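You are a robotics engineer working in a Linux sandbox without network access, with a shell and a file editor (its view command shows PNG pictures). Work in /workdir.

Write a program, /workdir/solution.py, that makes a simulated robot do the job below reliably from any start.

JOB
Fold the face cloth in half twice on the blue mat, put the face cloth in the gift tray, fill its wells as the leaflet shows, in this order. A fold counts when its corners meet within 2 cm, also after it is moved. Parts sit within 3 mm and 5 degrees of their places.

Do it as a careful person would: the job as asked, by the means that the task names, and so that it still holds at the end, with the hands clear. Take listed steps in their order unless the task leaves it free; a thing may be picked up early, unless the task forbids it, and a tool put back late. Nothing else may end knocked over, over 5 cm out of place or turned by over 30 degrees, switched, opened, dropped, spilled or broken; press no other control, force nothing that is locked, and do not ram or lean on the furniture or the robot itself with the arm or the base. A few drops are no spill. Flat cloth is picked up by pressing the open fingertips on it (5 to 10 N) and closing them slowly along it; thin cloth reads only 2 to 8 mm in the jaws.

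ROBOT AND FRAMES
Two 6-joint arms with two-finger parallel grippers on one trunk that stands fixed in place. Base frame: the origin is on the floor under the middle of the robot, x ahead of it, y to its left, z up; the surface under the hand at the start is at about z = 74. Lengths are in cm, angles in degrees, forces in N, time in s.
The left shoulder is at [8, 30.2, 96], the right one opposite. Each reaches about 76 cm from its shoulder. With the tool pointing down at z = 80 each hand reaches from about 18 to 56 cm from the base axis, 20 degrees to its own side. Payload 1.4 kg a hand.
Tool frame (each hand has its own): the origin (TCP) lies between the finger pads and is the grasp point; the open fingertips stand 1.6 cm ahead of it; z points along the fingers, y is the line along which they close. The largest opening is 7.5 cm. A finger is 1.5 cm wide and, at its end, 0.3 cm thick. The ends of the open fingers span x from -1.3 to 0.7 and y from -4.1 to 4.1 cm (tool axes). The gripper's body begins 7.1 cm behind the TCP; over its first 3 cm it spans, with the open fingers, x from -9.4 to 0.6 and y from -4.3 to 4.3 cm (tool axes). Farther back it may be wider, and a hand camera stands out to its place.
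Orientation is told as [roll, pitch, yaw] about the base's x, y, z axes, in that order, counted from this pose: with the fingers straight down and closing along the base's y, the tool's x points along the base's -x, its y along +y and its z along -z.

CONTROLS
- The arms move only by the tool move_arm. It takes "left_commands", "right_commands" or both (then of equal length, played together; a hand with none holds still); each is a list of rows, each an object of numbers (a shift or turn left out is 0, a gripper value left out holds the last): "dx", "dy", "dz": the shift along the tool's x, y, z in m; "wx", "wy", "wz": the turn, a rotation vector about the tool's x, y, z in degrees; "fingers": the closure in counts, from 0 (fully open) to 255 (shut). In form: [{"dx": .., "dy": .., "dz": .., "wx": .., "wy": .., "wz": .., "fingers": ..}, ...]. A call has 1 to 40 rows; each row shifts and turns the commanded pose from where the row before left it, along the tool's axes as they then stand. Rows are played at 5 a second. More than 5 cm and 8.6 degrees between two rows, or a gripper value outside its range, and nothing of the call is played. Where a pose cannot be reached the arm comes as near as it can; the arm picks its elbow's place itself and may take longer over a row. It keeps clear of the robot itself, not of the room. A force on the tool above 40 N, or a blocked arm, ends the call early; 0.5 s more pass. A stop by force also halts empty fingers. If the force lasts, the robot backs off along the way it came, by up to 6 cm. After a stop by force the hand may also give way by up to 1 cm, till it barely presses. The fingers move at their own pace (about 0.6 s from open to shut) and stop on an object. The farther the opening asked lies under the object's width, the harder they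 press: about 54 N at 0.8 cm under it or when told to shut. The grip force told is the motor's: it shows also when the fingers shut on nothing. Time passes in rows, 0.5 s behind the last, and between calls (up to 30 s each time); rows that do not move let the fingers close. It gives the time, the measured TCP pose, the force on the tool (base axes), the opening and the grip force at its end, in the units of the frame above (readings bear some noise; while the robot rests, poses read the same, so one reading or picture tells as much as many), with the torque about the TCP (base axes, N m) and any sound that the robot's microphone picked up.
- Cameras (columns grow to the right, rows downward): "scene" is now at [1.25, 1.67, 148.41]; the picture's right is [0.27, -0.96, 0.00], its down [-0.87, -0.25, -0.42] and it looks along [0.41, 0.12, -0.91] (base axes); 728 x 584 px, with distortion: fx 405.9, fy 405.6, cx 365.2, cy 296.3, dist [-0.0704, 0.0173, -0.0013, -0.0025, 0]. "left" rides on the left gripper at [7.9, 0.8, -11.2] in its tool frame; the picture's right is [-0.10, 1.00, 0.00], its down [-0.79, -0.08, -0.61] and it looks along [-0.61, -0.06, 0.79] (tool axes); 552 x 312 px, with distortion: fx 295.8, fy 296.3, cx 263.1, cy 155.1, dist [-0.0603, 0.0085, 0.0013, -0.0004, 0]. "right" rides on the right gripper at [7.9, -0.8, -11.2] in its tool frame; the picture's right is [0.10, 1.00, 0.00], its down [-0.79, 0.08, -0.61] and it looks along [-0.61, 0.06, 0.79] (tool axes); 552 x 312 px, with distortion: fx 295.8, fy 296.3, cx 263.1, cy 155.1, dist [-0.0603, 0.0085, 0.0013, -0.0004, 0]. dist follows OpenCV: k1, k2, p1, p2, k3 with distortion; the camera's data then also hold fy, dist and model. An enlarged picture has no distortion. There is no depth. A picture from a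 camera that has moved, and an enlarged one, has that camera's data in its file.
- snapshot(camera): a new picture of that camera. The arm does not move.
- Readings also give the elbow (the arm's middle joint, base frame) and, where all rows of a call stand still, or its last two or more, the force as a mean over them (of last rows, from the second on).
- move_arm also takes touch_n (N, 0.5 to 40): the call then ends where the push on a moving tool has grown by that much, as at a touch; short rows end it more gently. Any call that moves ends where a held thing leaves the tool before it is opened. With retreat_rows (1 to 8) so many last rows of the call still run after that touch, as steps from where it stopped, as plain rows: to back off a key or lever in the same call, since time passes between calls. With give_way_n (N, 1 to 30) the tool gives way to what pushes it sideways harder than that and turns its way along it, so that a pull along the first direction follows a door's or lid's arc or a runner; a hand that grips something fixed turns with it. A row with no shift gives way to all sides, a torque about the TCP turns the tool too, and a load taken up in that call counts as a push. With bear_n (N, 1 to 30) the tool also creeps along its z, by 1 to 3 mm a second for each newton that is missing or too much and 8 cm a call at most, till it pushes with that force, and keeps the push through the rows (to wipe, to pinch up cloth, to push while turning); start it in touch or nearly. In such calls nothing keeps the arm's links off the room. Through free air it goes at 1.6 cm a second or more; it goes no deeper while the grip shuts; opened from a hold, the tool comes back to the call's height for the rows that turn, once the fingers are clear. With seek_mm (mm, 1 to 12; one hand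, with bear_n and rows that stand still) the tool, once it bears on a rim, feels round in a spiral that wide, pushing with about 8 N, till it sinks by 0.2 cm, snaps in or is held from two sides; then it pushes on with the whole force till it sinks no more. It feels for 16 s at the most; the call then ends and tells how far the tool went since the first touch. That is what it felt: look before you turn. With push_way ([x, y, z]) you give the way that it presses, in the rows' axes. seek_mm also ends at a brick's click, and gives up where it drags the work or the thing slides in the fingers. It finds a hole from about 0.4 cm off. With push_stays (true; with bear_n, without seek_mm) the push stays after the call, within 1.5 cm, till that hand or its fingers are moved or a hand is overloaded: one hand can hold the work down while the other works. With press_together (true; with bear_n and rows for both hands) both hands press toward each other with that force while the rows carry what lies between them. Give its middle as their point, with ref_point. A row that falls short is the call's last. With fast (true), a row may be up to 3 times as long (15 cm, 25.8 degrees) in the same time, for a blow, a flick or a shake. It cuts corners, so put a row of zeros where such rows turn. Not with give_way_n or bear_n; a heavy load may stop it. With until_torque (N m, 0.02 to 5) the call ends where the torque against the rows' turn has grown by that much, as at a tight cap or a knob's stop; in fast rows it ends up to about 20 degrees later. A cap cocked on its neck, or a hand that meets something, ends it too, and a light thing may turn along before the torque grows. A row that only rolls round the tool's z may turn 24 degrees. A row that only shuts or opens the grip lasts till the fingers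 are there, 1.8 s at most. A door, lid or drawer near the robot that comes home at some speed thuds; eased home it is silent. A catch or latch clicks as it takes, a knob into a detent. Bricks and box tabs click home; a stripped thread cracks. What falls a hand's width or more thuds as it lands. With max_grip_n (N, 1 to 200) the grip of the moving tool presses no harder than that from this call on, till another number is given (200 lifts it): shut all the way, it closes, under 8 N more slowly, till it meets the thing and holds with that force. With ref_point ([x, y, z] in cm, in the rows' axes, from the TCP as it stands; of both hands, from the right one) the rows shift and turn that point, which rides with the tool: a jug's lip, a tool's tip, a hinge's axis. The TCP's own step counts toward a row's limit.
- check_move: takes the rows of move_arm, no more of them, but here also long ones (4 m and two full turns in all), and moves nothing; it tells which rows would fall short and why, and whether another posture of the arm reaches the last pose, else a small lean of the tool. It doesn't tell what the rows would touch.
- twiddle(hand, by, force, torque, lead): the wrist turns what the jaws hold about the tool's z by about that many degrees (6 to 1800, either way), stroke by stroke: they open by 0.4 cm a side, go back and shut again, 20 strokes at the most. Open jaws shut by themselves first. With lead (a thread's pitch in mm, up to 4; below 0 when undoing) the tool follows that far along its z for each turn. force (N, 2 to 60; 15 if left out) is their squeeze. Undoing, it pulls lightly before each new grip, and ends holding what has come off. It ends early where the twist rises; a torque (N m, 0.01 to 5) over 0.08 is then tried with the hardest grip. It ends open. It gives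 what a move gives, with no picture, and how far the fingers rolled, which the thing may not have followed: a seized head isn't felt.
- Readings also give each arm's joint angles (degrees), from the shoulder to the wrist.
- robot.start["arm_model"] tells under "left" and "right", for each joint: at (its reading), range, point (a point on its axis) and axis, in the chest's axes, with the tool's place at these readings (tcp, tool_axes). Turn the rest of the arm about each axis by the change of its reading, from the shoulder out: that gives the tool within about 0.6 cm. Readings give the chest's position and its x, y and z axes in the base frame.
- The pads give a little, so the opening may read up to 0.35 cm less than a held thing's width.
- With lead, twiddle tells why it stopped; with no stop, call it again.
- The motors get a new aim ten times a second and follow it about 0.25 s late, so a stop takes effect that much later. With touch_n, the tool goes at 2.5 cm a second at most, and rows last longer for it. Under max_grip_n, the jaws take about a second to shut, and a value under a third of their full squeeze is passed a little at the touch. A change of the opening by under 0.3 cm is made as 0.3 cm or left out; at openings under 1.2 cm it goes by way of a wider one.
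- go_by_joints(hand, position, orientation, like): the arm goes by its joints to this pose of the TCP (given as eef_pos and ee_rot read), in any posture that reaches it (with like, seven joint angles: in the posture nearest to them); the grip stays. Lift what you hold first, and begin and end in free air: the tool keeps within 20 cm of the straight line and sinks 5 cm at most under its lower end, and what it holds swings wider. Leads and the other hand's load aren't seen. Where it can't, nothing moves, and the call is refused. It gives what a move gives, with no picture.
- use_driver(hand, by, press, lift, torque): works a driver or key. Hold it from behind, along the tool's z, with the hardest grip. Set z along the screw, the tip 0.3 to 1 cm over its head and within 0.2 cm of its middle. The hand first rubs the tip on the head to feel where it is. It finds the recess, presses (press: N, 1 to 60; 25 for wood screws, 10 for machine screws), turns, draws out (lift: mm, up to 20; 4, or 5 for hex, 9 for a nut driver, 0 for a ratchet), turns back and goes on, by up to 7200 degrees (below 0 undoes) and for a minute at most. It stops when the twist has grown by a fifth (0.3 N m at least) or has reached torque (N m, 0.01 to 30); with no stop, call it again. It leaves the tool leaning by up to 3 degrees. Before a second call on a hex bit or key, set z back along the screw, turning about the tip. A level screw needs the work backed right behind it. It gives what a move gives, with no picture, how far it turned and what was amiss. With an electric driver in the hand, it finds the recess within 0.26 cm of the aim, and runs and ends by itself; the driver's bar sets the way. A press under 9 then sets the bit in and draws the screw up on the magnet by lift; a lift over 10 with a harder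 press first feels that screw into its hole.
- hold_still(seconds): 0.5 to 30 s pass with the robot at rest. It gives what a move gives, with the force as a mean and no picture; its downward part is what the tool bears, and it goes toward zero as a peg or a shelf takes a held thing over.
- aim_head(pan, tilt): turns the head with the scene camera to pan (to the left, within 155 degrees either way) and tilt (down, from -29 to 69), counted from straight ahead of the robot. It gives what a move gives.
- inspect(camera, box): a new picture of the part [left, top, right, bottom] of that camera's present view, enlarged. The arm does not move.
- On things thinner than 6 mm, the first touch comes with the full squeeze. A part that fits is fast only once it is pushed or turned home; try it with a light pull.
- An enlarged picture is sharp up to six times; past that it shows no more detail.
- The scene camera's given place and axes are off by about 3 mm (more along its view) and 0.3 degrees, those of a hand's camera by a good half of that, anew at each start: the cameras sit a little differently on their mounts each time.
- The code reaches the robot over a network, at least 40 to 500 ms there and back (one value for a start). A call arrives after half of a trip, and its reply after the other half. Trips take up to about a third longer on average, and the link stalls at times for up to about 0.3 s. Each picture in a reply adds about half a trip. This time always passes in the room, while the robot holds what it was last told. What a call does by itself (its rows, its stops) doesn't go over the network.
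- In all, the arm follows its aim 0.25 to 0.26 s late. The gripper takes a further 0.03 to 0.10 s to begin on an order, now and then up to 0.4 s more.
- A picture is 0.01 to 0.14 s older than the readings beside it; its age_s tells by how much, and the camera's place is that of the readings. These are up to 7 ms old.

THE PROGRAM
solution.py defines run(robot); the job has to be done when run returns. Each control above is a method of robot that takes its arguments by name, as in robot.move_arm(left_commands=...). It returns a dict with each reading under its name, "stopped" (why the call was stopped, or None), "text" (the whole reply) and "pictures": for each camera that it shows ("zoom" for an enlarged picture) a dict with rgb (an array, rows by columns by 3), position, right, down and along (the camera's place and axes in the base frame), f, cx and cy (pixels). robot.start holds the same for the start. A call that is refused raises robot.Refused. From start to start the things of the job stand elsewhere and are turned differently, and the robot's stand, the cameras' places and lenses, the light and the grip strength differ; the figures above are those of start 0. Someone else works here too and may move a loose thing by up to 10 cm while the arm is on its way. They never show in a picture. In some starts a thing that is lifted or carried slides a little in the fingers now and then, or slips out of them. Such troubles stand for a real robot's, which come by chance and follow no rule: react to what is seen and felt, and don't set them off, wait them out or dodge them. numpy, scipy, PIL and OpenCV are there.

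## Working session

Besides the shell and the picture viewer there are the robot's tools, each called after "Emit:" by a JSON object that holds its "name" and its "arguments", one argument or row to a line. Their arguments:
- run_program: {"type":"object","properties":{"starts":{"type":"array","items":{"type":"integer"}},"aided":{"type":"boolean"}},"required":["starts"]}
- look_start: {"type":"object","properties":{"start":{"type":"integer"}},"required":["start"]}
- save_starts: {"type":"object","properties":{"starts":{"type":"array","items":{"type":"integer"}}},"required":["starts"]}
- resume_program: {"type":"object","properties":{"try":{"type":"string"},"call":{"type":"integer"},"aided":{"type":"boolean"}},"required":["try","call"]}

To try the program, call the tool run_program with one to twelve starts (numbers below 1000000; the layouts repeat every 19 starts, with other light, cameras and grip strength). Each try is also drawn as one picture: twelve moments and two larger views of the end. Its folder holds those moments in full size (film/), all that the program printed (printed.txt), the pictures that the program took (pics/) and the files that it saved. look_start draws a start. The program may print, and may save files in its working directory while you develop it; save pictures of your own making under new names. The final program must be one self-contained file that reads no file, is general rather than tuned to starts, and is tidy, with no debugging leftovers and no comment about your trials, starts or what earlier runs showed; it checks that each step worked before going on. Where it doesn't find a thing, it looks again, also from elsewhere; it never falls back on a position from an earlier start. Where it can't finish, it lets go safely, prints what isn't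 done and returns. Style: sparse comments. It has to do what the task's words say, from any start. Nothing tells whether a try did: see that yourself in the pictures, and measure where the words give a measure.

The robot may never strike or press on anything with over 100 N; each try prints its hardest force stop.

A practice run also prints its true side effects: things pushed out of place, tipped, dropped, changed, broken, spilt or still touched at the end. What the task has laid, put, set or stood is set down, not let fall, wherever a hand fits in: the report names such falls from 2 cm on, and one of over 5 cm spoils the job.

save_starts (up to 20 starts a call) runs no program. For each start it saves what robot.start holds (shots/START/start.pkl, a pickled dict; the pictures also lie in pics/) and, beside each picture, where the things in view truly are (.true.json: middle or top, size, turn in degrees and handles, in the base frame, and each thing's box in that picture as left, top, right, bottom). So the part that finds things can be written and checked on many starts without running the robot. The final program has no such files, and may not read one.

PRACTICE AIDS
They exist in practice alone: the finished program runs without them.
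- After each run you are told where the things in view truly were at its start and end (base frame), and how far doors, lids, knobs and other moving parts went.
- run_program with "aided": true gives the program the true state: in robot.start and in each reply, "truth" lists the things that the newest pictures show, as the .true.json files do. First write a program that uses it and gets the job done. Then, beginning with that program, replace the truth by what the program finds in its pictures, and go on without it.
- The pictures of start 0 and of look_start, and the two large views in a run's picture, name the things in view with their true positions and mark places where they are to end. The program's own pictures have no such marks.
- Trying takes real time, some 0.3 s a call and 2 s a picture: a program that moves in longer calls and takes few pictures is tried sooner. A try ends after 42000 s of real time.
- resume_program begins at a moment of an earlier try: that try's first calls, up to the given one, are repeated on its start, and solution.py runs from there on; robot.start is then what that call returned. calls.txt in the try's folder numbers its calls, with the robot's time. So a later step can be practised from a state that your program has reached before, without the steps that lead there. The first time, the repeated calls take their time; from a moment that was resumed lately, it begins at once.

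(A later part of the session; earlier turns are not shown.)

```bash
cd /workdir; cat exp/e21.py
```

```text
def offsets(f, order):
    c = np.array(STATE['truth']['face cloth']['own_corners'])[order]
    return ((c - c[0])[1:, :2] @ np.array([way(f.ahead), -f.side * way(f.ahead + 90)])[:, :2].T).ravel()


def cycle(f, order, axis, da, db, opening, press):
    w = f.worker
    quad = f.quad(4, CLOTH_SIDE / 2)
    before = offsets(f, order)
    centre = quad.mean(0) + np.array([da, db]) @ f.inwards(f.side)
    f.tried = []
    stages = [(0, 1.2, 0, opening), (0, 12, 0, 2)]
    hold = f.choose(centre, f.ahead + axis, lambda h: min(1.2, h.ease(f.room, stages)[0]) - abs(h.lean) / 30)
    hand = hold.hand
    w.jaws([hand], opening)
    w.travel(hand, *hold.pose((0, 6, 0)))
    w.go(hand, *hold.pose((0, 2.6, 0)))
    w.settle([hand])
    R = hand.R
    push = dict(bear_n=press, push_way=(R.T @ -UP).tolist())
    w.stay(hand, 7, may_stop=True, **dict(push, bear_n=3.0))
    w.stay(hand, 7, may_stop=True, **push)
    low = hand.p.copy()
    w.move({hand: [(low, R, a) for a in np.linspace(opening, 0, 10)]}, may_stop=True, max_grip_n=200, **push)
    w.jaws([hand], 0)
    held = hand.opening
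    w.snap(hand)
    w.go(hand, low + UP * 11, R, step=1.5)
    w.zoom(w.view, hand.p - UP * 4 + grid((-10, 10), (-10, 10), [0]), 0)
    log('## hanging', hand.opening, cloth())
    w.move({hand: [(low + UP * 11 + [0, 8, 0], R), (low + UP * 11, R)]}, step=2.5)
    w.go(hand, low + UP * 1.5, R, step=1.2)
    w.settle([hand], 0.2, 1)
    w.go(hand, low + UP * 0.3, R, step=1.2)
    w.zoom(w.view, hand.p + grid((-10, 10), (-10, 10), [0]), 0)
    log('## down', hand.opening, cloth())
    push['bear_n'] = press / 2
    w.stay(hand, 5, may_stop=True, **push)
    here = hand.p.copy()
    w.move({hand: [(here, R, a) for a in np.linspace(held, opening, 8)]}, may_stop=True, **push)
    w.go(hand, low + UP * 6, R, step=2)
    w.park(hand)
    w.zoom(w.view, at(centre, MAT_Z + 1) + grid((-10, 10), (-10, 10), [0]), 0)
    log('## cycle', axis, da, db, opening, press, hand.name, hold.lean, 'held %.2f' % held, 'before', before, 'change', offsets(f, order) - before, cloth()[-12:])


def _run(robot):
    w = Worker(robot)
    f = Folder(w)
    w.get_ready()
    persist(f.step, f.back_off, lambda: f.done == 1, 4)
    c = np.array(STATE['truth']['face cloth']['own_corners'])
    b = c[:, :2] @ (-f.side * way(f.ahead + 90))[:2]
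    order = np.lexsort((c[:, 2], b < b.mean()))[[0, 1, 3, 2]]
    persist(f.step, f.back_off, lambda: f.done == 2, 5)
    variants = [(0, 0, 0, 7.5, 9), (90, 0, 0, 7.5, 9), (0, -2, -2, 7.5, 9), (90, -2, -2, 7.5, 9), (45, -1, -1, 7.5, 9), (-45, -1, -1, 7.5, 9)]
    first = [0, 1, 3, 6, 7, 9].index(layout(robot)) if 0 else {0: 0, 1: 1, 3: 2, 6: 3, 7: 4, 9: 5}.get(LAYOUT[0], 0)
    for k in range(3):
        try:
            cycle(f, order, *variants[(first + k) % 6])
        except Mishap as m:
            log('## mishap', m)
            f.back_off()


LAYOUT, _layout = [], layout


def layout(robot):
    LAYOUT.append(_layout(robot))
    return LAYOUT[-1]
```

```bash
cd /workdir; sed -n 1,200p exp/e22.py | grep -n "variants\|def cycle\|centre\b" ; grep -h "## cycle" data/r044_*/log.txt | cut -c10-200
```

```text
6:    d = heading(np.array(t['centre'])[:2] - c[:, :2].mean(0)) - 45 * f.side + STATE.get('skew', 0)
12:    return np.array(t['centre'])[:2], heading(np.array(t['centre'])[:2] - np.array(t['own_corners'])[:, :2].mean(0))
15:def cycle(f, order, s, press, slant, first):
27:    centre, g = corner + way(d)[:2] * s, way(d)
30:    hold = f.choose(centre, d + 90, lambda h: min(1.2, h.ease(f.room, stages)[0]) - abs(h.lean) / 30 + 0.5 * (h.hand is STATE.get('hand')))
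80:    variants = [(3.5, 9, 0.55), (5.5, 9, 0.5), (8.5, 9, 0), (7, 9, 0.3), (4.5, 9, 0.55), (10, 9, -0.15)]
84:            cycle(f, order, *variants[(first + k // 2 * 2 + k // 4) % 6], k == 0)
 ## cycle 3.5 9 0.55 left 0 held 1.33 z 76.20 before [ 0.4  1.4 -0.4  0.7  0.1  0.1] change [-0.1 -0.2 -0.4 -0.1 -1.2 -0.5]  o0.25 t77.1
 ## cycle 3.5 9 0.55 left 0 held 1.42 z 75.97 before [ 0.3  1.2 -0.8  0.6 -1.1 -0.4] change [-0.3  0.2 -0.3  0.4 -0.7  0.2]  o0.23 t78.4
 ## cycle 8.5 9 0 left 0 held 1.75 z 76.53 before [ 0.   1.4 -1.1  1.  -1.8 -0.2] change [-0.7 -0.6 -0.7 -0.4 -0.5 -0.3]  o0.24 t77.7
 ## cycle 8.5 9 0 left 0 held 1.66 z 76.60 before [-0.7  0.8 -1.9  0.6 -2.4 -0.5] change [ 0.3 -0.  -0.  -0.3  0.1 -0.5]  o0.25 t77.4
 ## cycle 10 9 -0.15 left 0 held 1.51 z 76.60 before [-0.5  0.7 -1.9  0.2 -2.3 -1. ] change [-0.5  0.1 -0.5 -0.2 -0.4 -0.5]  o0.26 t77.3
 ## cycle 10 9 -0.15 left 0 held 1.64 z 76.59 before [-0.9  0.8 -2.4 -0.  -2.7 -1.4] change [-0.3 -0.5 -0.3 -0.6 -0.  -0.3]  o0.24 t77.7
 ## cycle 5.5 9 0.5 left 0 held 1.46 z 76.69 before [ 0.   1.  -0.   1.7  0.   0.4] change [ 0.2 -0.3  0.2 -0.2  0.2 -0.3]  o0.26 t77.0
 ## cycle 5.5 9 0.5 left 0 held 1.50 z 76.72 before [0.2 0.7 0.2 1.5 0.2 0.1] change [-0.3 -0.2 -0.2 -0.3 -0.5 -0.4]  o0.26 t77.1
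 ## cycle 7 9 0.3 left 0 held 1.48 z 76.73 before [-0.1  0.5 -0.1  1.2 -0.3 -0.3] change [-0.1 -0.1 -0.1 -0.1  0.1 -0. ]  o0.26 t77.3
 ## cycle 7 9 0.3 left 0 held 1.56 z 76.84 before [-0.2  0.4 -0.2  1.1 -0.2 -0.3] change [-0.2 -0.2 -0.  -0.   0.1  0. ]  o0.26 t77.2
 ## cycle 3.5 9 0.55 left 0 held 1.39 z 76.36 before [-0.4  0.2 -0.2  1.1 -0.1 -0.3] change [-0.2  0.5 -0.3  0.4 -0.9  0.4]  o0.24 t78.4
 ## cycle 3.5 9 0.55 left 0 held 1.27 z 75.60 before [-0.6  0.7 -0.6  1.5 -1.   0.1] change [-0.7 -1.1 -1.1 -1.9 -1.1 -1.7]  o0.21 t80.6
 ## cycle 8.5 9 0 left 0 held 1.40 z 76.45 before [ 0.2  1.3 -0.2  1.4  0.2  0.5] change [ 0.5  0.1  0.1 -0.1  0.2  0.1]  o0.25 t77.4
 ## cycle 8.5 9 0 left 0 held 1.59 z 76.63 before [ 0.7  1.4 -0.1  1.3  0.4  0.6] change [ 0.4  0.2  0.5  0.   0.6 -0.3]  o0.25 t77.2
 ## cycle 4.5 9 0.55 left 0 held 1.57 z 76.29 before [1.1 1.6 0.4 1.3 1.  0.3] change [-1.  -0.6 -0.6 -0.1 -1.1 -0.1]  o0.24 t78.0
 ## cycle 4.5 9 0.55 left 0 held 1.67 z 75.97 before [ 0.2  1.  -0.2  1.2 -0.1  0.2] change [-0.   1.   0.2  1.  -0.3  1.1]  o0.23 t78.5
 ## cycle 5.5 9 0.5 left 0 held 1.85 z 76.10 before [ 0.1  2.   0.1  2.2 -0.4  1.3] change [-0.4 -0.5 -0.6 -0.5 -0.5 -0.7]  o0.23 t78.3
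 ## cycle 5.5 9 0.5 left 0 held 1.86 z 75.98 before [-0.3  1.6 -0.5  1.7 -0.9  0.5] change [ 0.1  0.  -0.1 -0.1 -0.1 -0. ]  o0.23 t78.3
 ## cycle 7 9 0.3 left 0 held 1.38 z 76.71 before [-0.2  1.  -0.2  1.1 -0.2 -0.2] change [-0.3 -0.3 -0.4 -0.2 -0.5 -0.3]  o0.25 t77.4
 ## cycle 7 9 0.3 left 0 held 1.39 z 76.84 before [-0.5  0.7 -0.6  0.9 -0.8 -0.5] change [0.1 1.1 0.1 1.2 0.  1.1]  o0.26 t77.5
 ## cycle 10 9 -0.15 left 0 held 1.30 z 76.75 before [-0.4  1.8 -0.4  2.1 -0.7  0.6] change [1.4 1.7 1.6 1.8 1.7 2.1]  o0.24 t78.2
 ## cycle 10 9 -0.15 left 0 held 1.66 z 76.72 before [1.  3.5 1.2 3.8 0.9 2.7] change [ 0.5 -1.   0.8 -0.9  1.4 -0.5]  o0.23 t78.3
 ## cycle 8.5 9 0 left 0 held 1.82 z 76.79 before [1.5 2.4 2.  2.9 2.3 2.1] change [ 0.4  0.   0.4  0.1  0.3 -0.2]  o0.24 t77.9
 ## cycle 8.5 9 0 left 0 held 1.79 z 76.80 before [1.9 2.5 2.4 3.  2.6 1.9] change [-0.   0.1 -0.3 -0.1 -0.2 -0.1]  o0.24 t77.9
 ## cycle 4.5 9 0.55 left 0 held 1.48 z 76.58 before [-0.1  1.   0.1  1.7  0.   0.2] change [-0.1 -0.4 -0.2 -0.6 -0.2 -0.4]  o0.26 t76.9
 ## cycle 4.5 9 0.55 left 0 held 1.65 z 76.50 before [-0.2  0.6 -0.1  1.1 -0.2 -0.2] change [-0.2  0.  -0.5 -0.3 -0.6 -0.2]  o0.25 t77.2
 ## cycle 3.5 9 0.55 left 0 held 1.43 z 75.89 before [-0.4  0.6 -0.6  0.8 -0.7 -0.4] change [-0.3 -0.  -0.2  0.2 -0.4 -0.1]  o0.23 t80.6
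 ## cycle 3.5 9 0.55 left 0 held 1.43 z 75.75 before [-0.7  0.6 -0.8  1.1 -1.1 -0.5] change [ 0.4  0.3  0.6  0.5 -0.5  0. ]  o0.23 t78.5
 ## cycle 7 9 0.3 left 0 held 1.85 z 76.52 before [-0.3  0.8 -0.2  1.6 -1.6 -0.4] change [-0.5 -0.4 -1.1 -0.9 -0.6 -0.6]  o0.23 t78.4
 ## cycle 7 9 0.3 left 0 held 1.88 z 76.46 before [-0.8  0.5 -1.3  0.7 -2.1 -1.1] change [-0.4 -0.2 -0.4 -0.2 -0.3 -0.1]  o0.23 t78.7
 ## cycle 10 9 -0.15 left 0 held 1.36 z 76.64 before [-0.8  0.7 -0.2  0.5  0.5 -0.7] change [ 0.7  0.1  0.3 -0.3  0.1 -0.1]  o0.25 t77.6
 ## cycle 10 9 -0.15 left 0 held 1.64 z 76.73 before [-0.1  0.8  0.1  0.2  0.6 -0.8] change [-0.2 -0.4 -0.5 -0.8 -0.6 -1.1]  o0.23 t78.1
 ## cycle 5.5 9 0.5 left 0 held 1.79 z 76.67 before [-0.3  0.4 -0.4 -0.6 -0.1 -1.8] change [-0.5 -0.4 -0.   0.  -0.2  0.1]  o0.24 t77.8
 ## cycle 5.5 9 0.5 left 0 held 1.76 z 76.59 before [-0.7  0.  -0.4 -0.6 -0.3 -1.7] change [ 0.1  0.3 -0.1  0.3 -0.3  0.2]  o0.24 t78.0
 ## cycle 4.5 9 0.55 left 0 held 1.64 z 76.18 before [-0.6  0.3 -0.6 -0.3 -0.6 -1.6] change [-0.4 -0.1 -0.6 -0.3 -1.1 -0.5]  o0.24 t78.3
 ## cycle 4.5 9 0.55 left 0 held 1.64 z 76.10 before [-1.1  0.2 -1.2 -0.6 -1.7 -2.1] change [ 0.6  0.7  0.7  1.  -0.   0.4]  o0.22 t78.4
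```

```bash
cd /workdir; for s in 441 443 444 445; do echo $s; awk '/== fold_twice/{f=1} f{print} /== to_tray/{exit}' data/r046_$s/log.txt | grep " e\[" | sed -n '5,20p' | cut -c10-200; done
```

```text
441
    1r  r[30.9  0.6 78. ] e[0 1 0] Fz-0 o7.48 [[26.6,-2.9,77.0],[26.7,-3.1,74.3],[26.5,-4.0,75.1],[26.3,-3.5,75.6]] o0.27 t77.0
    7r bear_n  r[30.9  0.6 77.3] e[0 0 0] Fz2 o7.48 [[26.5,-3.0,76.7],[26.7,-3.1,74.3],[26.5,-4.0,75.1],[26.3,-3.5,75.7]] o0.27 t77.0
    7r bear_n  r[30.9  0.6 76.6] e[0 0 0] Fz13 o7.48 [[26.6,-2.8,76.5],[26.7,-3.1,74.3],[26.5,-4.0,75.3],[26.4,-3.4,75.8]] o0.27 t77.0
    10r max_grip_n bear_n  r[30.6  0.5 76.6] e[0 0 0] Fz14 o1.26 [[26.7,-2.9,78.0],[25.8,-3.2,74.9],[26.2,-3.9,76.5],[26.8,-3.3,77.5]] o0.19 t78.1
    1r  r[30.6  0.6 77.2] e[ 0  1 -8] Fz-0 o1.23 [[26.7,-3.0,78.3],[25.8,-3.1,75.0],[26.2,-4.1,76.7],[26.9,-3.4,77.8]] o0.19 t78.5
    12r  r[35.3  4.9 92.1] e[ -1  -1 -10] Fz-2 o1.22 [[31.2,1.5,90.6],[33.5,3.1,84.6],[31.1,1.3,88.1],[31.5,1.2,90.0]] o0.16 t94.4
    1r  r[35.4  5.  93.1] e[0 0 0] Fz-1 o1.22 [[31.3,1.6,91.6],[33.6,3.2,85.6],[31.2,1.4,89.1],[31.6,1.3,91.0]] o0.15 t95.4
    15r  r[ 31.2 -16.4  93.8] e[ 1  2 -1] Fz-1 o1.22 [[27.7,-20.2,94.8],[28.4,-20.2,87.8],[26.9,-21.1,92.6],[27.9,-20.6,94.3]] o0.15 t95.2
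    13r  r[ 27.2 -22.1  79.4] e[4 2 2] Fz1 o1.22 [[23.9,-25.9,80.4],[25.8,-26.0,74.8],[23.1,-26.8,78.2],[24.1,-26.3,79.9]] o0.18 t80.9
    1r  r[ 27.2 -22.1  79.4] e[4 2 2] Fz2 o1.22 [[23.9,-25.9,80.4],[25.8,-26.0,74.8],[23.1,-26.8,78.2],[24.1,-26.3,79.9]] o0.18 t80.9
    1r  r[ 27.  -22.3  79.2] e[ 2 -1  0] Fz1 o1.22 [[23.9,-26.2,80.2],[25.8,-26.1,74.8],[23.1,-27.1,78.1],[24.1,-26.6,79.7]] o0.18 t80.7
    2r  r[ 27.  -22.2  77.8] e[1 0 0] Fz5 o1.20 [[23.8,-26.2,78.9],[26.3,-25.8,74.8],[23.1,-27.2,76.8],[24.0,-26.6,78.4]] o0.18 t79.3
    5r bear_n  r[ 27.  -22.2  77.8] e[0 0 0] Fz6 o1.20 [[23.8,-26.2,78.9],[26.3,-25.8,74.8],[23.1,-27.2,76.8],[24.0,-26.6,78.4]] o0.18 t79.3
    8r bear_n  r[ 26.7 -22.3  77.4] e[0 0 0] Fz6 o7.46 [[23.2,-26.4,77.5],[28.4,-27.1,74.8],[23.7,-27.8,75.7],[23.5,-27.2,76.9]] o0.24 t78.1
    4r  r[ 26.9 -22.2  84.3] e[ 0  1 -4] Fz-2 o7.48 [[23.0,-26.4,77.5],[28.4,-27.3,74.8],[23.8,-27.8,75.9],[23.5,-27.2,77.1]] o0.24 t78.5
    1r  r[ 26.8 -22.2  84.3] e[0 0 0] Fz-1 o3.98 [[23.0,-26.4,77.5],[28.4,-27.3,74.8],[23.8,-27.8,75.9],[23.5,-27.2,77.1]] o0.24 t78.5
443
    7r bear_n  r[33.4 -0.8 77.6] e[0 0 0] Fz5 o7.51 [[28.5,-3.1,76.5],[28.9,-3.9,74.3],[28.7,-4.7,74.9],[29.2,-6.0,75.6]] o0.28 t77.5
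    7r bear_n  r[33.3 -0.8 77.1] e[0 0 0] Fz13 o7.51 [[28.5,-3.0,76.6],[28.9,-3.9,74.4],[28.7,-4.7,75.0],[29.2,-6.0,75.6]] o0.28 t77.4
    10r max_grip_n bear_n  r[32.9 -0.7 77.1] e[0 0 0] Fz13 o1.30 [[28.7,-3.1,76.7],[29.7,-5.3,74.3],[29.0,-5.4,75.8],[29.9,-5.4,78.2]] o0.20 t78.2
    1r  r[33.  -0.6 77.7] e[ 1  0 -8] Fz-0 o1.28 [[28.7,-3.0,77.1],[30.3,-5.6,74.5],[28.9,-5.3,76.3],[29.8,-5.4,78.6]] o0.20 t78.6
    12r  r[37.8  3.4 92.2] e[ 0 -2 -9] Fz-0 o1.24 [[33.7,1.4,89.6],[35.8,-0.1,86.5],[34.0,-0.4,88.3],[34.4,-1.5,90.5]] o0.17 t93.7
    1r  r[38.   3.6 93.1] e[1 0 0] Fz-2 o1.24 [[33.7,1.6,90.4],[35.9,0.2,87.3],[34.1,-0.1,89.1],[34.5,-1.2,91.3]] o0.16 t94.5
    15r  r[ 34.4 -17.2  93.8] e[ 4  2 -1] Fz1 o1.24 [[29.8,-18.1,93.5],[30.7,-21.0,90.1],[29.4,-20.4,92.3],[30.4,-21.1,94.5]] o0.16 t94.7
    13r  r[ 29.  -21.3  79.1] e[ 8 -1 -1] Fz1 o1.24 [[24.4,-22.4,78.9],[26.5,-24.8,74.8],[24.1,-24.8,77.6],[25.0,-25.5,79.8]] o0.20 t80.1
    1r  r[ 29.  -21.4  79.1] e[ 7 -1 -1] Fz0 o1.24 [[24.4,-22.4,78.9],[26.5,-24.8,74.8],[24.1,-24.8,77.6],[25.0,-25.5,79.8]] o0.20 t80.1
    1r  r[ 28.4 -21.2  79.2] e[2 1 0] Fz-1 o1.22 [[23.9,-22.3,79.0],[26.4,-25.1,74.9],[23.5,-24.6,77.7],[24.4,-25.3,79.9]] o0.20 t80.2
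    2r  r[ 28.3 -21.1  77.9] e[0 2 2] Fz8 o1.22 [[23.7,-22.2,77.8],[26.6,-25.1,75.0],[23.3,-24.5,76.6],[24.2,-25.2,78.7]] o0.20 t79.0
    5r bear_n  r[ 28.3 -21.1  77.9] e[0 0 0] Fz6 o1.22 [[23.7,-22.2,77.8],[26.6,-25.1,75.0],[23.3,-24.5,76.6],[24.2,-25.2,78.8]] o0.20 t79.1
    8r bear_n  r[ 28.1 -21.1  77.7] e[0 0 0] Fz5 o7.47 [[22.9,-22.4,76.2],[27.0,-26.5,74.8],[23.1,-23.5,75.0],[23.3,-24.8,76.3]] o0.24 t78.0
    4r  r[ 28.3 -21.4  84.4] e[ 0 -2 -3] Fz-2 o7.51 [[22.9,-22.6,75.9],[26.9,-26.2,74.8],[23.0,-23.5,74.9],[23.2,-25.0,75.8]] o0.25 t78.0
    1r  r[ 28.3 -21.4  84.5] e[0 1 1] Fz-1 o4.00 [[22.9,-22.6,75.9],[26.9,-26.2,74.8],[23.0,-23.5,74.9],[23.2,-25.0,75.8]] o0.25 t78.0
    1r  r[ 28.2 -21.3  86. ] e[0 1 0] Fz-1 o4.00 [[22.9,-22.6,75.9],[26.9,-26.2,74.8],[23.0,-23.5,74.9],[23.2,-25.0,75.8]] o0.25 t78.0
444
    7r bear_n  r[31.6  3.4 77.3] e[0 0 0] Fz4 o7.50 [[27.2,-0.1,76.4],[26.7,-1.0,74.3],[26.4,-1.7,75.3],[26.7,-1.7,75.9]] o0.26 t76.8
    7r bear_n  r[31.6  3.3 76.8] e[0 0 0] Fz13 o7.50 [[27.1,0.0,76.4],[26.7,-1.0,74.3],[26.4,-1.7,75.4],[26.7,-1.6,76.0]] o0.26 t76.8
    10r max_grip_n bear_n  r[31.4  3.2 76.8] e[0 0 0] Fz14 o1.29 [[27.5,-0.7,77.8],[25.9,-1.3,74.3],[26.1,-2.2,75.6],[27.0,-1.6,77.4]] o0.20 t78.0
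    1r  r[31.4  3.2 77.4] e[ 0  0 -8] Fz-1 o1.26 [[27.5,-0.7,78.3],[26.1,-1.5,74.3],[26.0,-1.8,76.4],[27.0,-1.8,77.6]] o0.20 t78.5
    12r  r[36.2  7.7 92. ] e[ -1   0 -11] Fz-2 o1.23 [[32.1,3.9,90.6],[32.7,5.0,85.3],[31.6,3.8,87.0],[31.8,3.1,89.4]] o0.17 t94.4
    1r  r[36.3  7.7 93.1] e[0 0 0] Fz-2 o1.23 [[32.1,3.9,91.6],[32.8,5.1,86.4],[31.7,3.8,88.0],[31.9,3.2,90.5]] o0.16 t95.5
    15r  r[ 33.2 -13.2  93.9] e[2 1 1] Fz-1 o1.23 [[29.4,-17.0,94.7],[28.5,-17.2,89.1],[27.8,-17.9,90.9],[28.9,-18.2,93.6]] o0.17 t95.1
    13r  r[ 28.5 -18.1  79.2] e[ 4  2 -1] Fz0 o1.23 [[24.7,-21.9,80.1],[23.8,-21.9,74.8],[23.2,-22.8,76.2],[24.2,-23.1,78.9]] o0.18 t80.4
    1r  r[ 28.5 -18.1  79.2] e[ 4  2 -1] Fz0 o1.23 [[24.7,-21.9,80.1],[23.8,-21.9,74.8],[23.2,-22.8,76.2],[24.2,-23.1,79.0]] o0.18 t80.4
    1r  r[ 28.2 -18.3  79.2] e[1 0 0] Fz0 o1.23 [[24.4,-22.1,80.2],[23.5,-21.9,74.8],[22.9,-23.0,76.4],[23.9,-23.3,79.2]] o0.18 t80.6
    2r  r[ 28.2 -18.4  77.9] e[ 1 -1  2] Fz4 o1.23 [[24.4,-22.3,78.9],[23.2,-21.2,74.9],[22.7,-23.2,75.8],[23.8,-23.3,78.0]] o0.19 t79.3
    5r bear_n  r[ 28.2 -18.4  77.8] e[0 0 0] Fz5 o1.23 [[24.4,-22.3,78.8],[23.2,-21.2,74.9],[22.7,-23.2,75.8],[23.8,-23.3,77.9]] o0.19 t79.2
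    8r bear_n  r[ 28.1 -18.6  77.6] e[0 0 0] Fz6 o7.45 [[23.4,-22.2,76.5],[22.6,-20.7,74.9],[23.4,-23.2,75.0],[23.3,-23.4,75.6]] o0.25 t77.5
    4r  r[ 28.2 -18.4  84.5] e[ 1 -1 -3] Fz-2 o7.50 [[23.2,-22.3,76.3],[22.4,-20.6,74.8],[23.2,-23.2,74.9],[23.1,-23.4,75.5]] o0.25 t78.2
    1r  r[ 28.1 -18.3  84.5] e[-1  1  0] Fz-1 o3.98 [[23.2,-22.3,76.3],[22.4,-20.6,74.8],[23.2,-23.2,74.9],[23.1,-23.4,75.5]] o0.25 t78.2
    1r  r[ 28.1 -18.2  86. ] e[0 1 0] Fz-2 o3.98 [[23.2,-22.3,76.3],[22.4,-20.6,74.8],[23.2,-23.2,74.9],[23.1,-23.4,75.5]] o0.25 t78.2
445
    7r bear_n  r[30.9 -1.7 77.4] e[0 0 0] Fz4 o7.48 [[26.7,-6.0,76.6],[26.7,-6.2,74.4],[26.8,-7.4,75.2],[26.5,-7.3,75.8]] o0.26 t77.0
    7r bear_n  r[30.9 -1.7 76.9] e[0 0 0] Fz13 o7.50 [[26.7,-5.9,76.5],[26.7,-6.2,74.4],[26.8,-7.4,75.3],[26.5,-7.3,75.9]] o0.26 t77.0
    10r max_grip_n bear_n  r[30.7 -1.8 76.9] e[0 0 0] Fz13 o1.40 [[27.1,-6.4,77.9],[26.2,-6.6,74.6],[26.8,-7.9,76.3],[27.1,-7.5,77.7]] o0.20 t78.2
    1r  r[30.8 -1.9 77.6] e[ 1 -1 -8] Fz0 o1.38 [[27.0,-6.5,78.2],[26.4,-6.9,74.8],[26.6,-7.9,76.5],[27.0,-7.6,77.9]] o0.19 t78.6
    12r  r[35.2  2.8 92.3] e[-1  0 -8] Fz-0 o1.36 [[31.4,-1.7,90.2],[31.8,-0.7,86.7],[31.5,-2.3,87.8],[31.5,-2.8,89.5]] o0.16 t94.5
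    1r  r[35.3  2.9 93.1] e[0 0 0] Fz-3 o1.36 [[31.5,-1.5,90.9],[32.0,-0.5,87.4],[31.7,-2.1,88.5],[31.7,-2.6,90.3]] o0.16 t95.4
    14r  r[ 34.9 -18.   93.5] e[ 2  2 -3] Fz0 o1.36 [[30.6,-22.4,93.9],[30.0,-22.3,90.1],[30.1,-23.6,91.6],[30.6,-23.7,93.6]] o0.16 t94.6
    13r  r[ 29.9 -23.   79. ] e[ 1  3 -2] Fz-1 o1.36 [[25.7,-27.3,79.5],[25.1,-27.3,75.6],[25.2,-28.5,77.1],[25.7,-28.6,79.1]] o0.19 t80.1
    1r  r[ 29.9 -23.   78.9] e[ 1  2 -3] Fz-1 o1.36 [[25.7,-27.3,79.4],[25.2,-27.4,75.5],[25.1,-28.5,77.1],[25.7,-28.6,79.1]] o0.18 t80.1
    1r  r[ 29.9 -23.2  79.2] e[1 1 0] Fz-1 o1.36 [[25.8,-27.5,79.7],[25.2,-27.6,75.8],[25.2,-28.8,77.3],[25.8,-28.8,79.4]] o0.18 t80.4
    2r  r[ 30.  -23.2  77.9] e[2 0 2] Fz3 o1.36 [[26.0,-27.6,78.6],[25.6,-28.2,75.0],[25.4,-28.9,76.3],[26.0,-28.9,78.2]] o0.19 t79.2
    5r bear_n  r[ 30.  -23.2  77.7] e[0 0 0] Fz5 o1.36 [[26.0,-27.7,78.3],[25.6,-28.2,75.1],[25.5,-29.0,76.4],[26.0,-28.9,78.0]] o0.19 t79.0
    8r bear_n  r[ 29.9 -23.4  77.5] e[0 0 0] Fz7 o7.42 [[25.7,-27.7,76.8],[25.7,-28.1,74.8],[26.0,-29.3,75.5],[25.6,-29.1,76.2]] o0.25 t77.7
    4r  r[ 29.9 -23.3  84.6] e[ 0 -1 -2] Fz-2 o7.46 [[25.5,-27.9,76.6],[25.5,-28.0,74.8],[25.8,-29.3,75.4],[25.4,-29.1,76.1]] o0.26 t77.6
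    1r  r[ 29.9 -23.3  84.6] e[1 0 1] Fz1 o3.96 [[25.5,-27.9,76.6],[25.5,-28.0,74.8],[25.8,-29.3,75.4],[25.4,-29.1,76.1]] o0.26 t77.6
    1r  r[ 29.8 -23.3  85.8] e[-1  0 -2] Fz-3 o3.96 [[25.5,-27.9,76.6],[25.5,-28.0,74.8],[25.8,-29.3,75.4],[25.4,-29.1,76.1]] o0.26 t77.6
```

```bash
cd /workdir; awk '/== to_tray/{f=1} f{print}' data/r046_440/log.txt | grep -v "wood " | cut -c1-170 | sed 's/\[\[[-0-9.,\[]*\].*//' | head -90; cat exp/glog.py
```

```text
 290/1469 == to_tray 
 290/1489 PLAN tin [24.3 39.4 76. ] tilt 20 s1.35 [24.7 39.6 76. ] t21 y166.0 -> left yaw 90 lean 10 w4.6 fit 1.0 [32.5  9.  75.4]
 299/1496    1r  l[-8.8 59.6 99.6] e[-1  0  0] Fz-1 o6.44 [24.7 39.6 76. ] t21 y166.0
 303/1502    17r  l[24.5 35.2 82.7] e[-1 -2  1] Fz2 o6.44 [20.3 35.9 75.4] t0 y-156.0
 303/1503     pick d[-15  15  12] r[-1 -1 -1] s0.37 [20.3 35.9 75.4] t0 y-156.0
 303/1503 PRINT Trying again, as the tin is not where it was.
 303/1503 > back_off
 306/1506    1r  l[24.4 35.3 82.7] e[0 1 0] Fz-0 o7.45 [20.3 35.9 75.4] t0 y-156.0
 307/1508    3r  l[24.6 33.7 88.5] e[1 0 0] Fz-3 o7.45 [20.3 35.9 75.4] t0 y-156.0
 311/1513    16r  l[-8.7 59.3 99. ] e[-2 -4  0] Fz-0 o7.45 [20.3 35.9 75.4] t0 y-156.0
 311/1527 PRINT Trying again, as the tin is out of reach.
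 311/1527 > back_off
 311/1565 PRINT Trying again, as the tin is out of reach.
 311/1565 > back_off
 311/1604 PRINT Trying again, as the tin is out of reach.
 311/1604 > back_off
 311/1638 PRINT Trying again, as the tin is out of reach.
 311/1638 > back_off
 311/1740 PRINT Trying again, as the tin is out of reach.
 311/1740 > back_off
 311/1844 PLAN tin [28.1 -9.1 78.6] tilt 0 s0.83 [20.3 35.9 75.4] t0 y-156.0 -> right yaw 30 lean 0 w4.6 fit 0.9 None
 408/1851    1r  r[ 25.7 -43.9  98.1] e[0 0 0] Fz-0 o6.40 [20.3 35.9 75.4] t0 y-156.0
 411/1856    14r  r[27.6 -9.  86.7] e[-2  2  3] Fz0 o6.40 [20.3 35.9 75.4] t0 y-156.0
 411/1857     pick d[  2 -12  -8] r[0 2 0] s0.54 [20.3 35.9 75.4] t0 y-156.0
 411/1857 PRINT Trying again, as the tin is not where it was.
 411/1857 > back_off
 413/1860    1r  r[27.6 -9.  86.6] e[0 0 0] Fz2 o7.50 [20.3 35.9 75.4] t0 y-156.0
 414/1862    3r  r[27.7 -9.1 92.3] e[ 0 -1 -3] Fz-2 o7.50 [20.3 35.9 75.4] t0 y-156.0
 417/1866    12r  r[ 25.7 -43.6  98.1] e[0 1 1] Fz-0 o7.50 [20.3 35.9 75.4] t0 y-156.0
 417/1962 PLAN tin [30.  -6.3 79.4] tilt 90 s0.68 [20.3 35.9 75.4] t0 y-156.0 -> right yaw 65 lean 45 w4.6 fit 0.6 [32.5  9.  75.4]
 455/1974    1r  r[ 25.7 -43.6  98.1] e[0 2 1] Fz1 o6.40 [20.3 35.9 75.4] t0 y-156.0
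 459/1981    18r  r[ 27.3 -11.9  84.1] e[-2 -2  0] Fz-1 o6.40 [20.3 35.9 75.4] t0 y-156.0
 459/1983     pick d[-32   0  16] r[ 0 -4 -1] s0.21 [20.3 35.9 75.4] t0 y-156.0
 459/1983 PRINT Trying again, as the tin is not where it was.
 459/1983 > back_off
 461/1986    1r  r[ 27.3 -11.9  84.1] e[0 0 0] Fz0 o7.50 [20.3 35.9 75.4] t0 y-156.0
 462/1988    3r  r[ 26.4 -13.9  89.4] e[ 1  0 -2] Fz-1 o7.50 [20.3 35.9 75.4] t0 y-156.0
 467/1996    18r  r[ 25.8 -43.7  97.9] e[ 1  1 -1] Fz-1 o7.50 [20.3 35.9 75.4] t0 y-156.0
 467/2085 PRINT Trying again, as the tin is not to be seen.
 467/2085 > back_off
 467/2183 PLAN tin [ 25.1 -17.1  79.4] tilt 90 s0.81 [20.3 35.9 75.4] t0 y-156.0 -> right yaw 434 lean 10 w2.8 fit 0.8 [35.5  9.  76.3]
 528/2197    1r  r[ 25.7 -43.7  97.9] e[0 0 0] Fz-1 o4.60 [20.3 35.9 75.4] t0 y-156.0
 531/2204    15r  r[ 23.9 -18.3  86.2] e[0 0 0] Fz2 o4.60 [20.3 35.9 75.4] t0 y-156.0
 531/2206     pick d[19 28  9] r[-4 -3 -5] s0.67 [20.3 35.9 75.4] t0 y-156.0
 531/2206 PRINT Trying again, as the tin is not where it was.
 531/2206 > back_off
 533/2209    1r  r[ 23.9 -18.3  86.2] e[0 0 0] Fz0 o6.10 [20.3 35.9 75.4] t0 y-156.0
 535/2213    4r  r[ 23.6 -19.   92.1] e[-1 -2  0] Fz-2 o6.10 [20.3 35.9 75.4] t0 y-156.0
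 538/2221    15r  r[ 26.  -43.6  98. ] e[4 2 0] Fz-1 o6.10 [20.3 35.9 75.4] t0 y-156.0
 538/2308 PRINT Trying again, as the tin is not to be seen.
 538/2308 > back_off
 538/2388 PRINT Trying again, as the tin is not to be seen.
 538/2388 > back_off
 538/2470 PRINT Trying again, as the tin is not to be seen.
 538/2470 > back_off
 538/2550 PRINT Stopped, as the tin is not to be seen. Not done: tin into its well, fizzer into its well, bottle into its well, brush into its well, soap into its well.
 538/2550 > back_off
 538/2556 == end tin [20.3 35.9 75.4] t0 y-156.0 fizzer [33.1 61.  76.1] t20 y176.0 bottle [28.8 32.2 77.8] t0 y-138.0 brush [37.7 32.6 75.7] t0 y-44.0 soap [45.6 55.7 77

NAMES = dict(tin='balm tin', fizzer='bath fizzer', bottle='bath oil bottle', brush='nail brush', soap='lilac soap')
TRUE_WELL = {k: v.mean(0) for k, v in Tray.WELLS.items()}


def true_good(name):
    t, tr = STATE['truth'].get(NAMES[name]), STATE['truth'].get('gift tray')
    if not t:
        return ''
    c = np.array(t['centre'], float)
    loc = (c - tr['centre']) @ turn(UP, tr['yaw'] + 90)
    off = loc[:2] - TRUE_WELL[name]
    return '%s t%s y%s' % (c, t['tilt'], t['yaw']) + (' WELL%s' % (10 * off).round().astype(int)) * int(abs(off).max() < 3) + ' (old)' * (t['time'] < STATE['time'] - 1)


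def note_good(self, what, hand, view, seen, before):
    if what == 'seat':
        seat = seated(seen.good, self.worker.tray)
        log('    seat', seen.good.name, 'in %.2f (%.1f) free %.2f d%s t%.0f' % (seen.score, 10 * dist(seen.p, seat.p), before.score, (10 * (before.p - seat.p)).round().astype(int), tilt_of(before.R)), true_good(seen.good.name))
        hand = self.worker.left
    else:
        log('   ', what, 'd%s r%s s%.2f' % ((10 * (seen.p - before.p) @ (hand.R if what == 'feel' else np.eye(3))).round().astype(int),
            (to_rotvec(seen.R @ before.R.T) @ hand.R).round().astype(int), seen.score), true_good(seen.good.name))
    im, g = view.rgb.copy(), seen.good
    eye = (view.pos - seen.p) @ seen.R
    a, b = (((eye - g.points) * n).sum(-1) > 0 for n in (g.one, g.other))
    for q in view.project(g.points[np.where(g.smooth, a ^ b, a | b)] @ seen.R.T + seen.p):
        cv2.circle(im, tuple(np.round(q * 8).astype(int)), 8, (255, 0, 0), -1, cv2.LINE_AA, 3)
    STATE['n'] = STATE.get('n', 0) + 1
    if what != 'well':
        cv2.imwrite('g%03d_%s_%s.png' % (STATE['n'], what, g.name), im[..., ::-1])
        pickle.dump(dict(view=view.__dict__, p=hand.p, R=hand.R, o=hand.opening, mat=self.worker.mat, name=g.name, before=(before.p, before.R),
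                         seen=(seen.p, seen.R), truth=STATE['truth'], tray=self.worker.tray.pose), open('g%03d_%s.pkl' % (STATE['n'], what), 'wb'))


Packer.note = note_good
_plan = Planner.plan


def plan(self, found):
    STATE['good'] = found.good.name
    out = _plan(self, found)
    log('PLAN', found.good.name, found.p, 'tilt %.0f s%.2f' % (tilt_of(found.R), found.score), true_good(found.good.name), '->', out[0].name, 'yaw %.0f lean %d w%.1f fit %.1f' % (out[1].yaw, out[1].lean, out[1].width, self.best[1]), out[2])
    return out


Planner.plan = plan
_print = print


def print(*a, **k):
    if not k:
        log('PRINT', *a)
    _print(*a, **k)

_cloth = cloth
cloth = lambda: true_good(STATE['good']) if STATE.get('good') else _cloth()
_pc = place_camera


def place_camera(*a):
    out = _pc(*a)
    log('    tray', out and 'x%s sd%s' % (out[0], (10 * np.sqrt(np.diag(out[1]))).round(1)))
    return out
```

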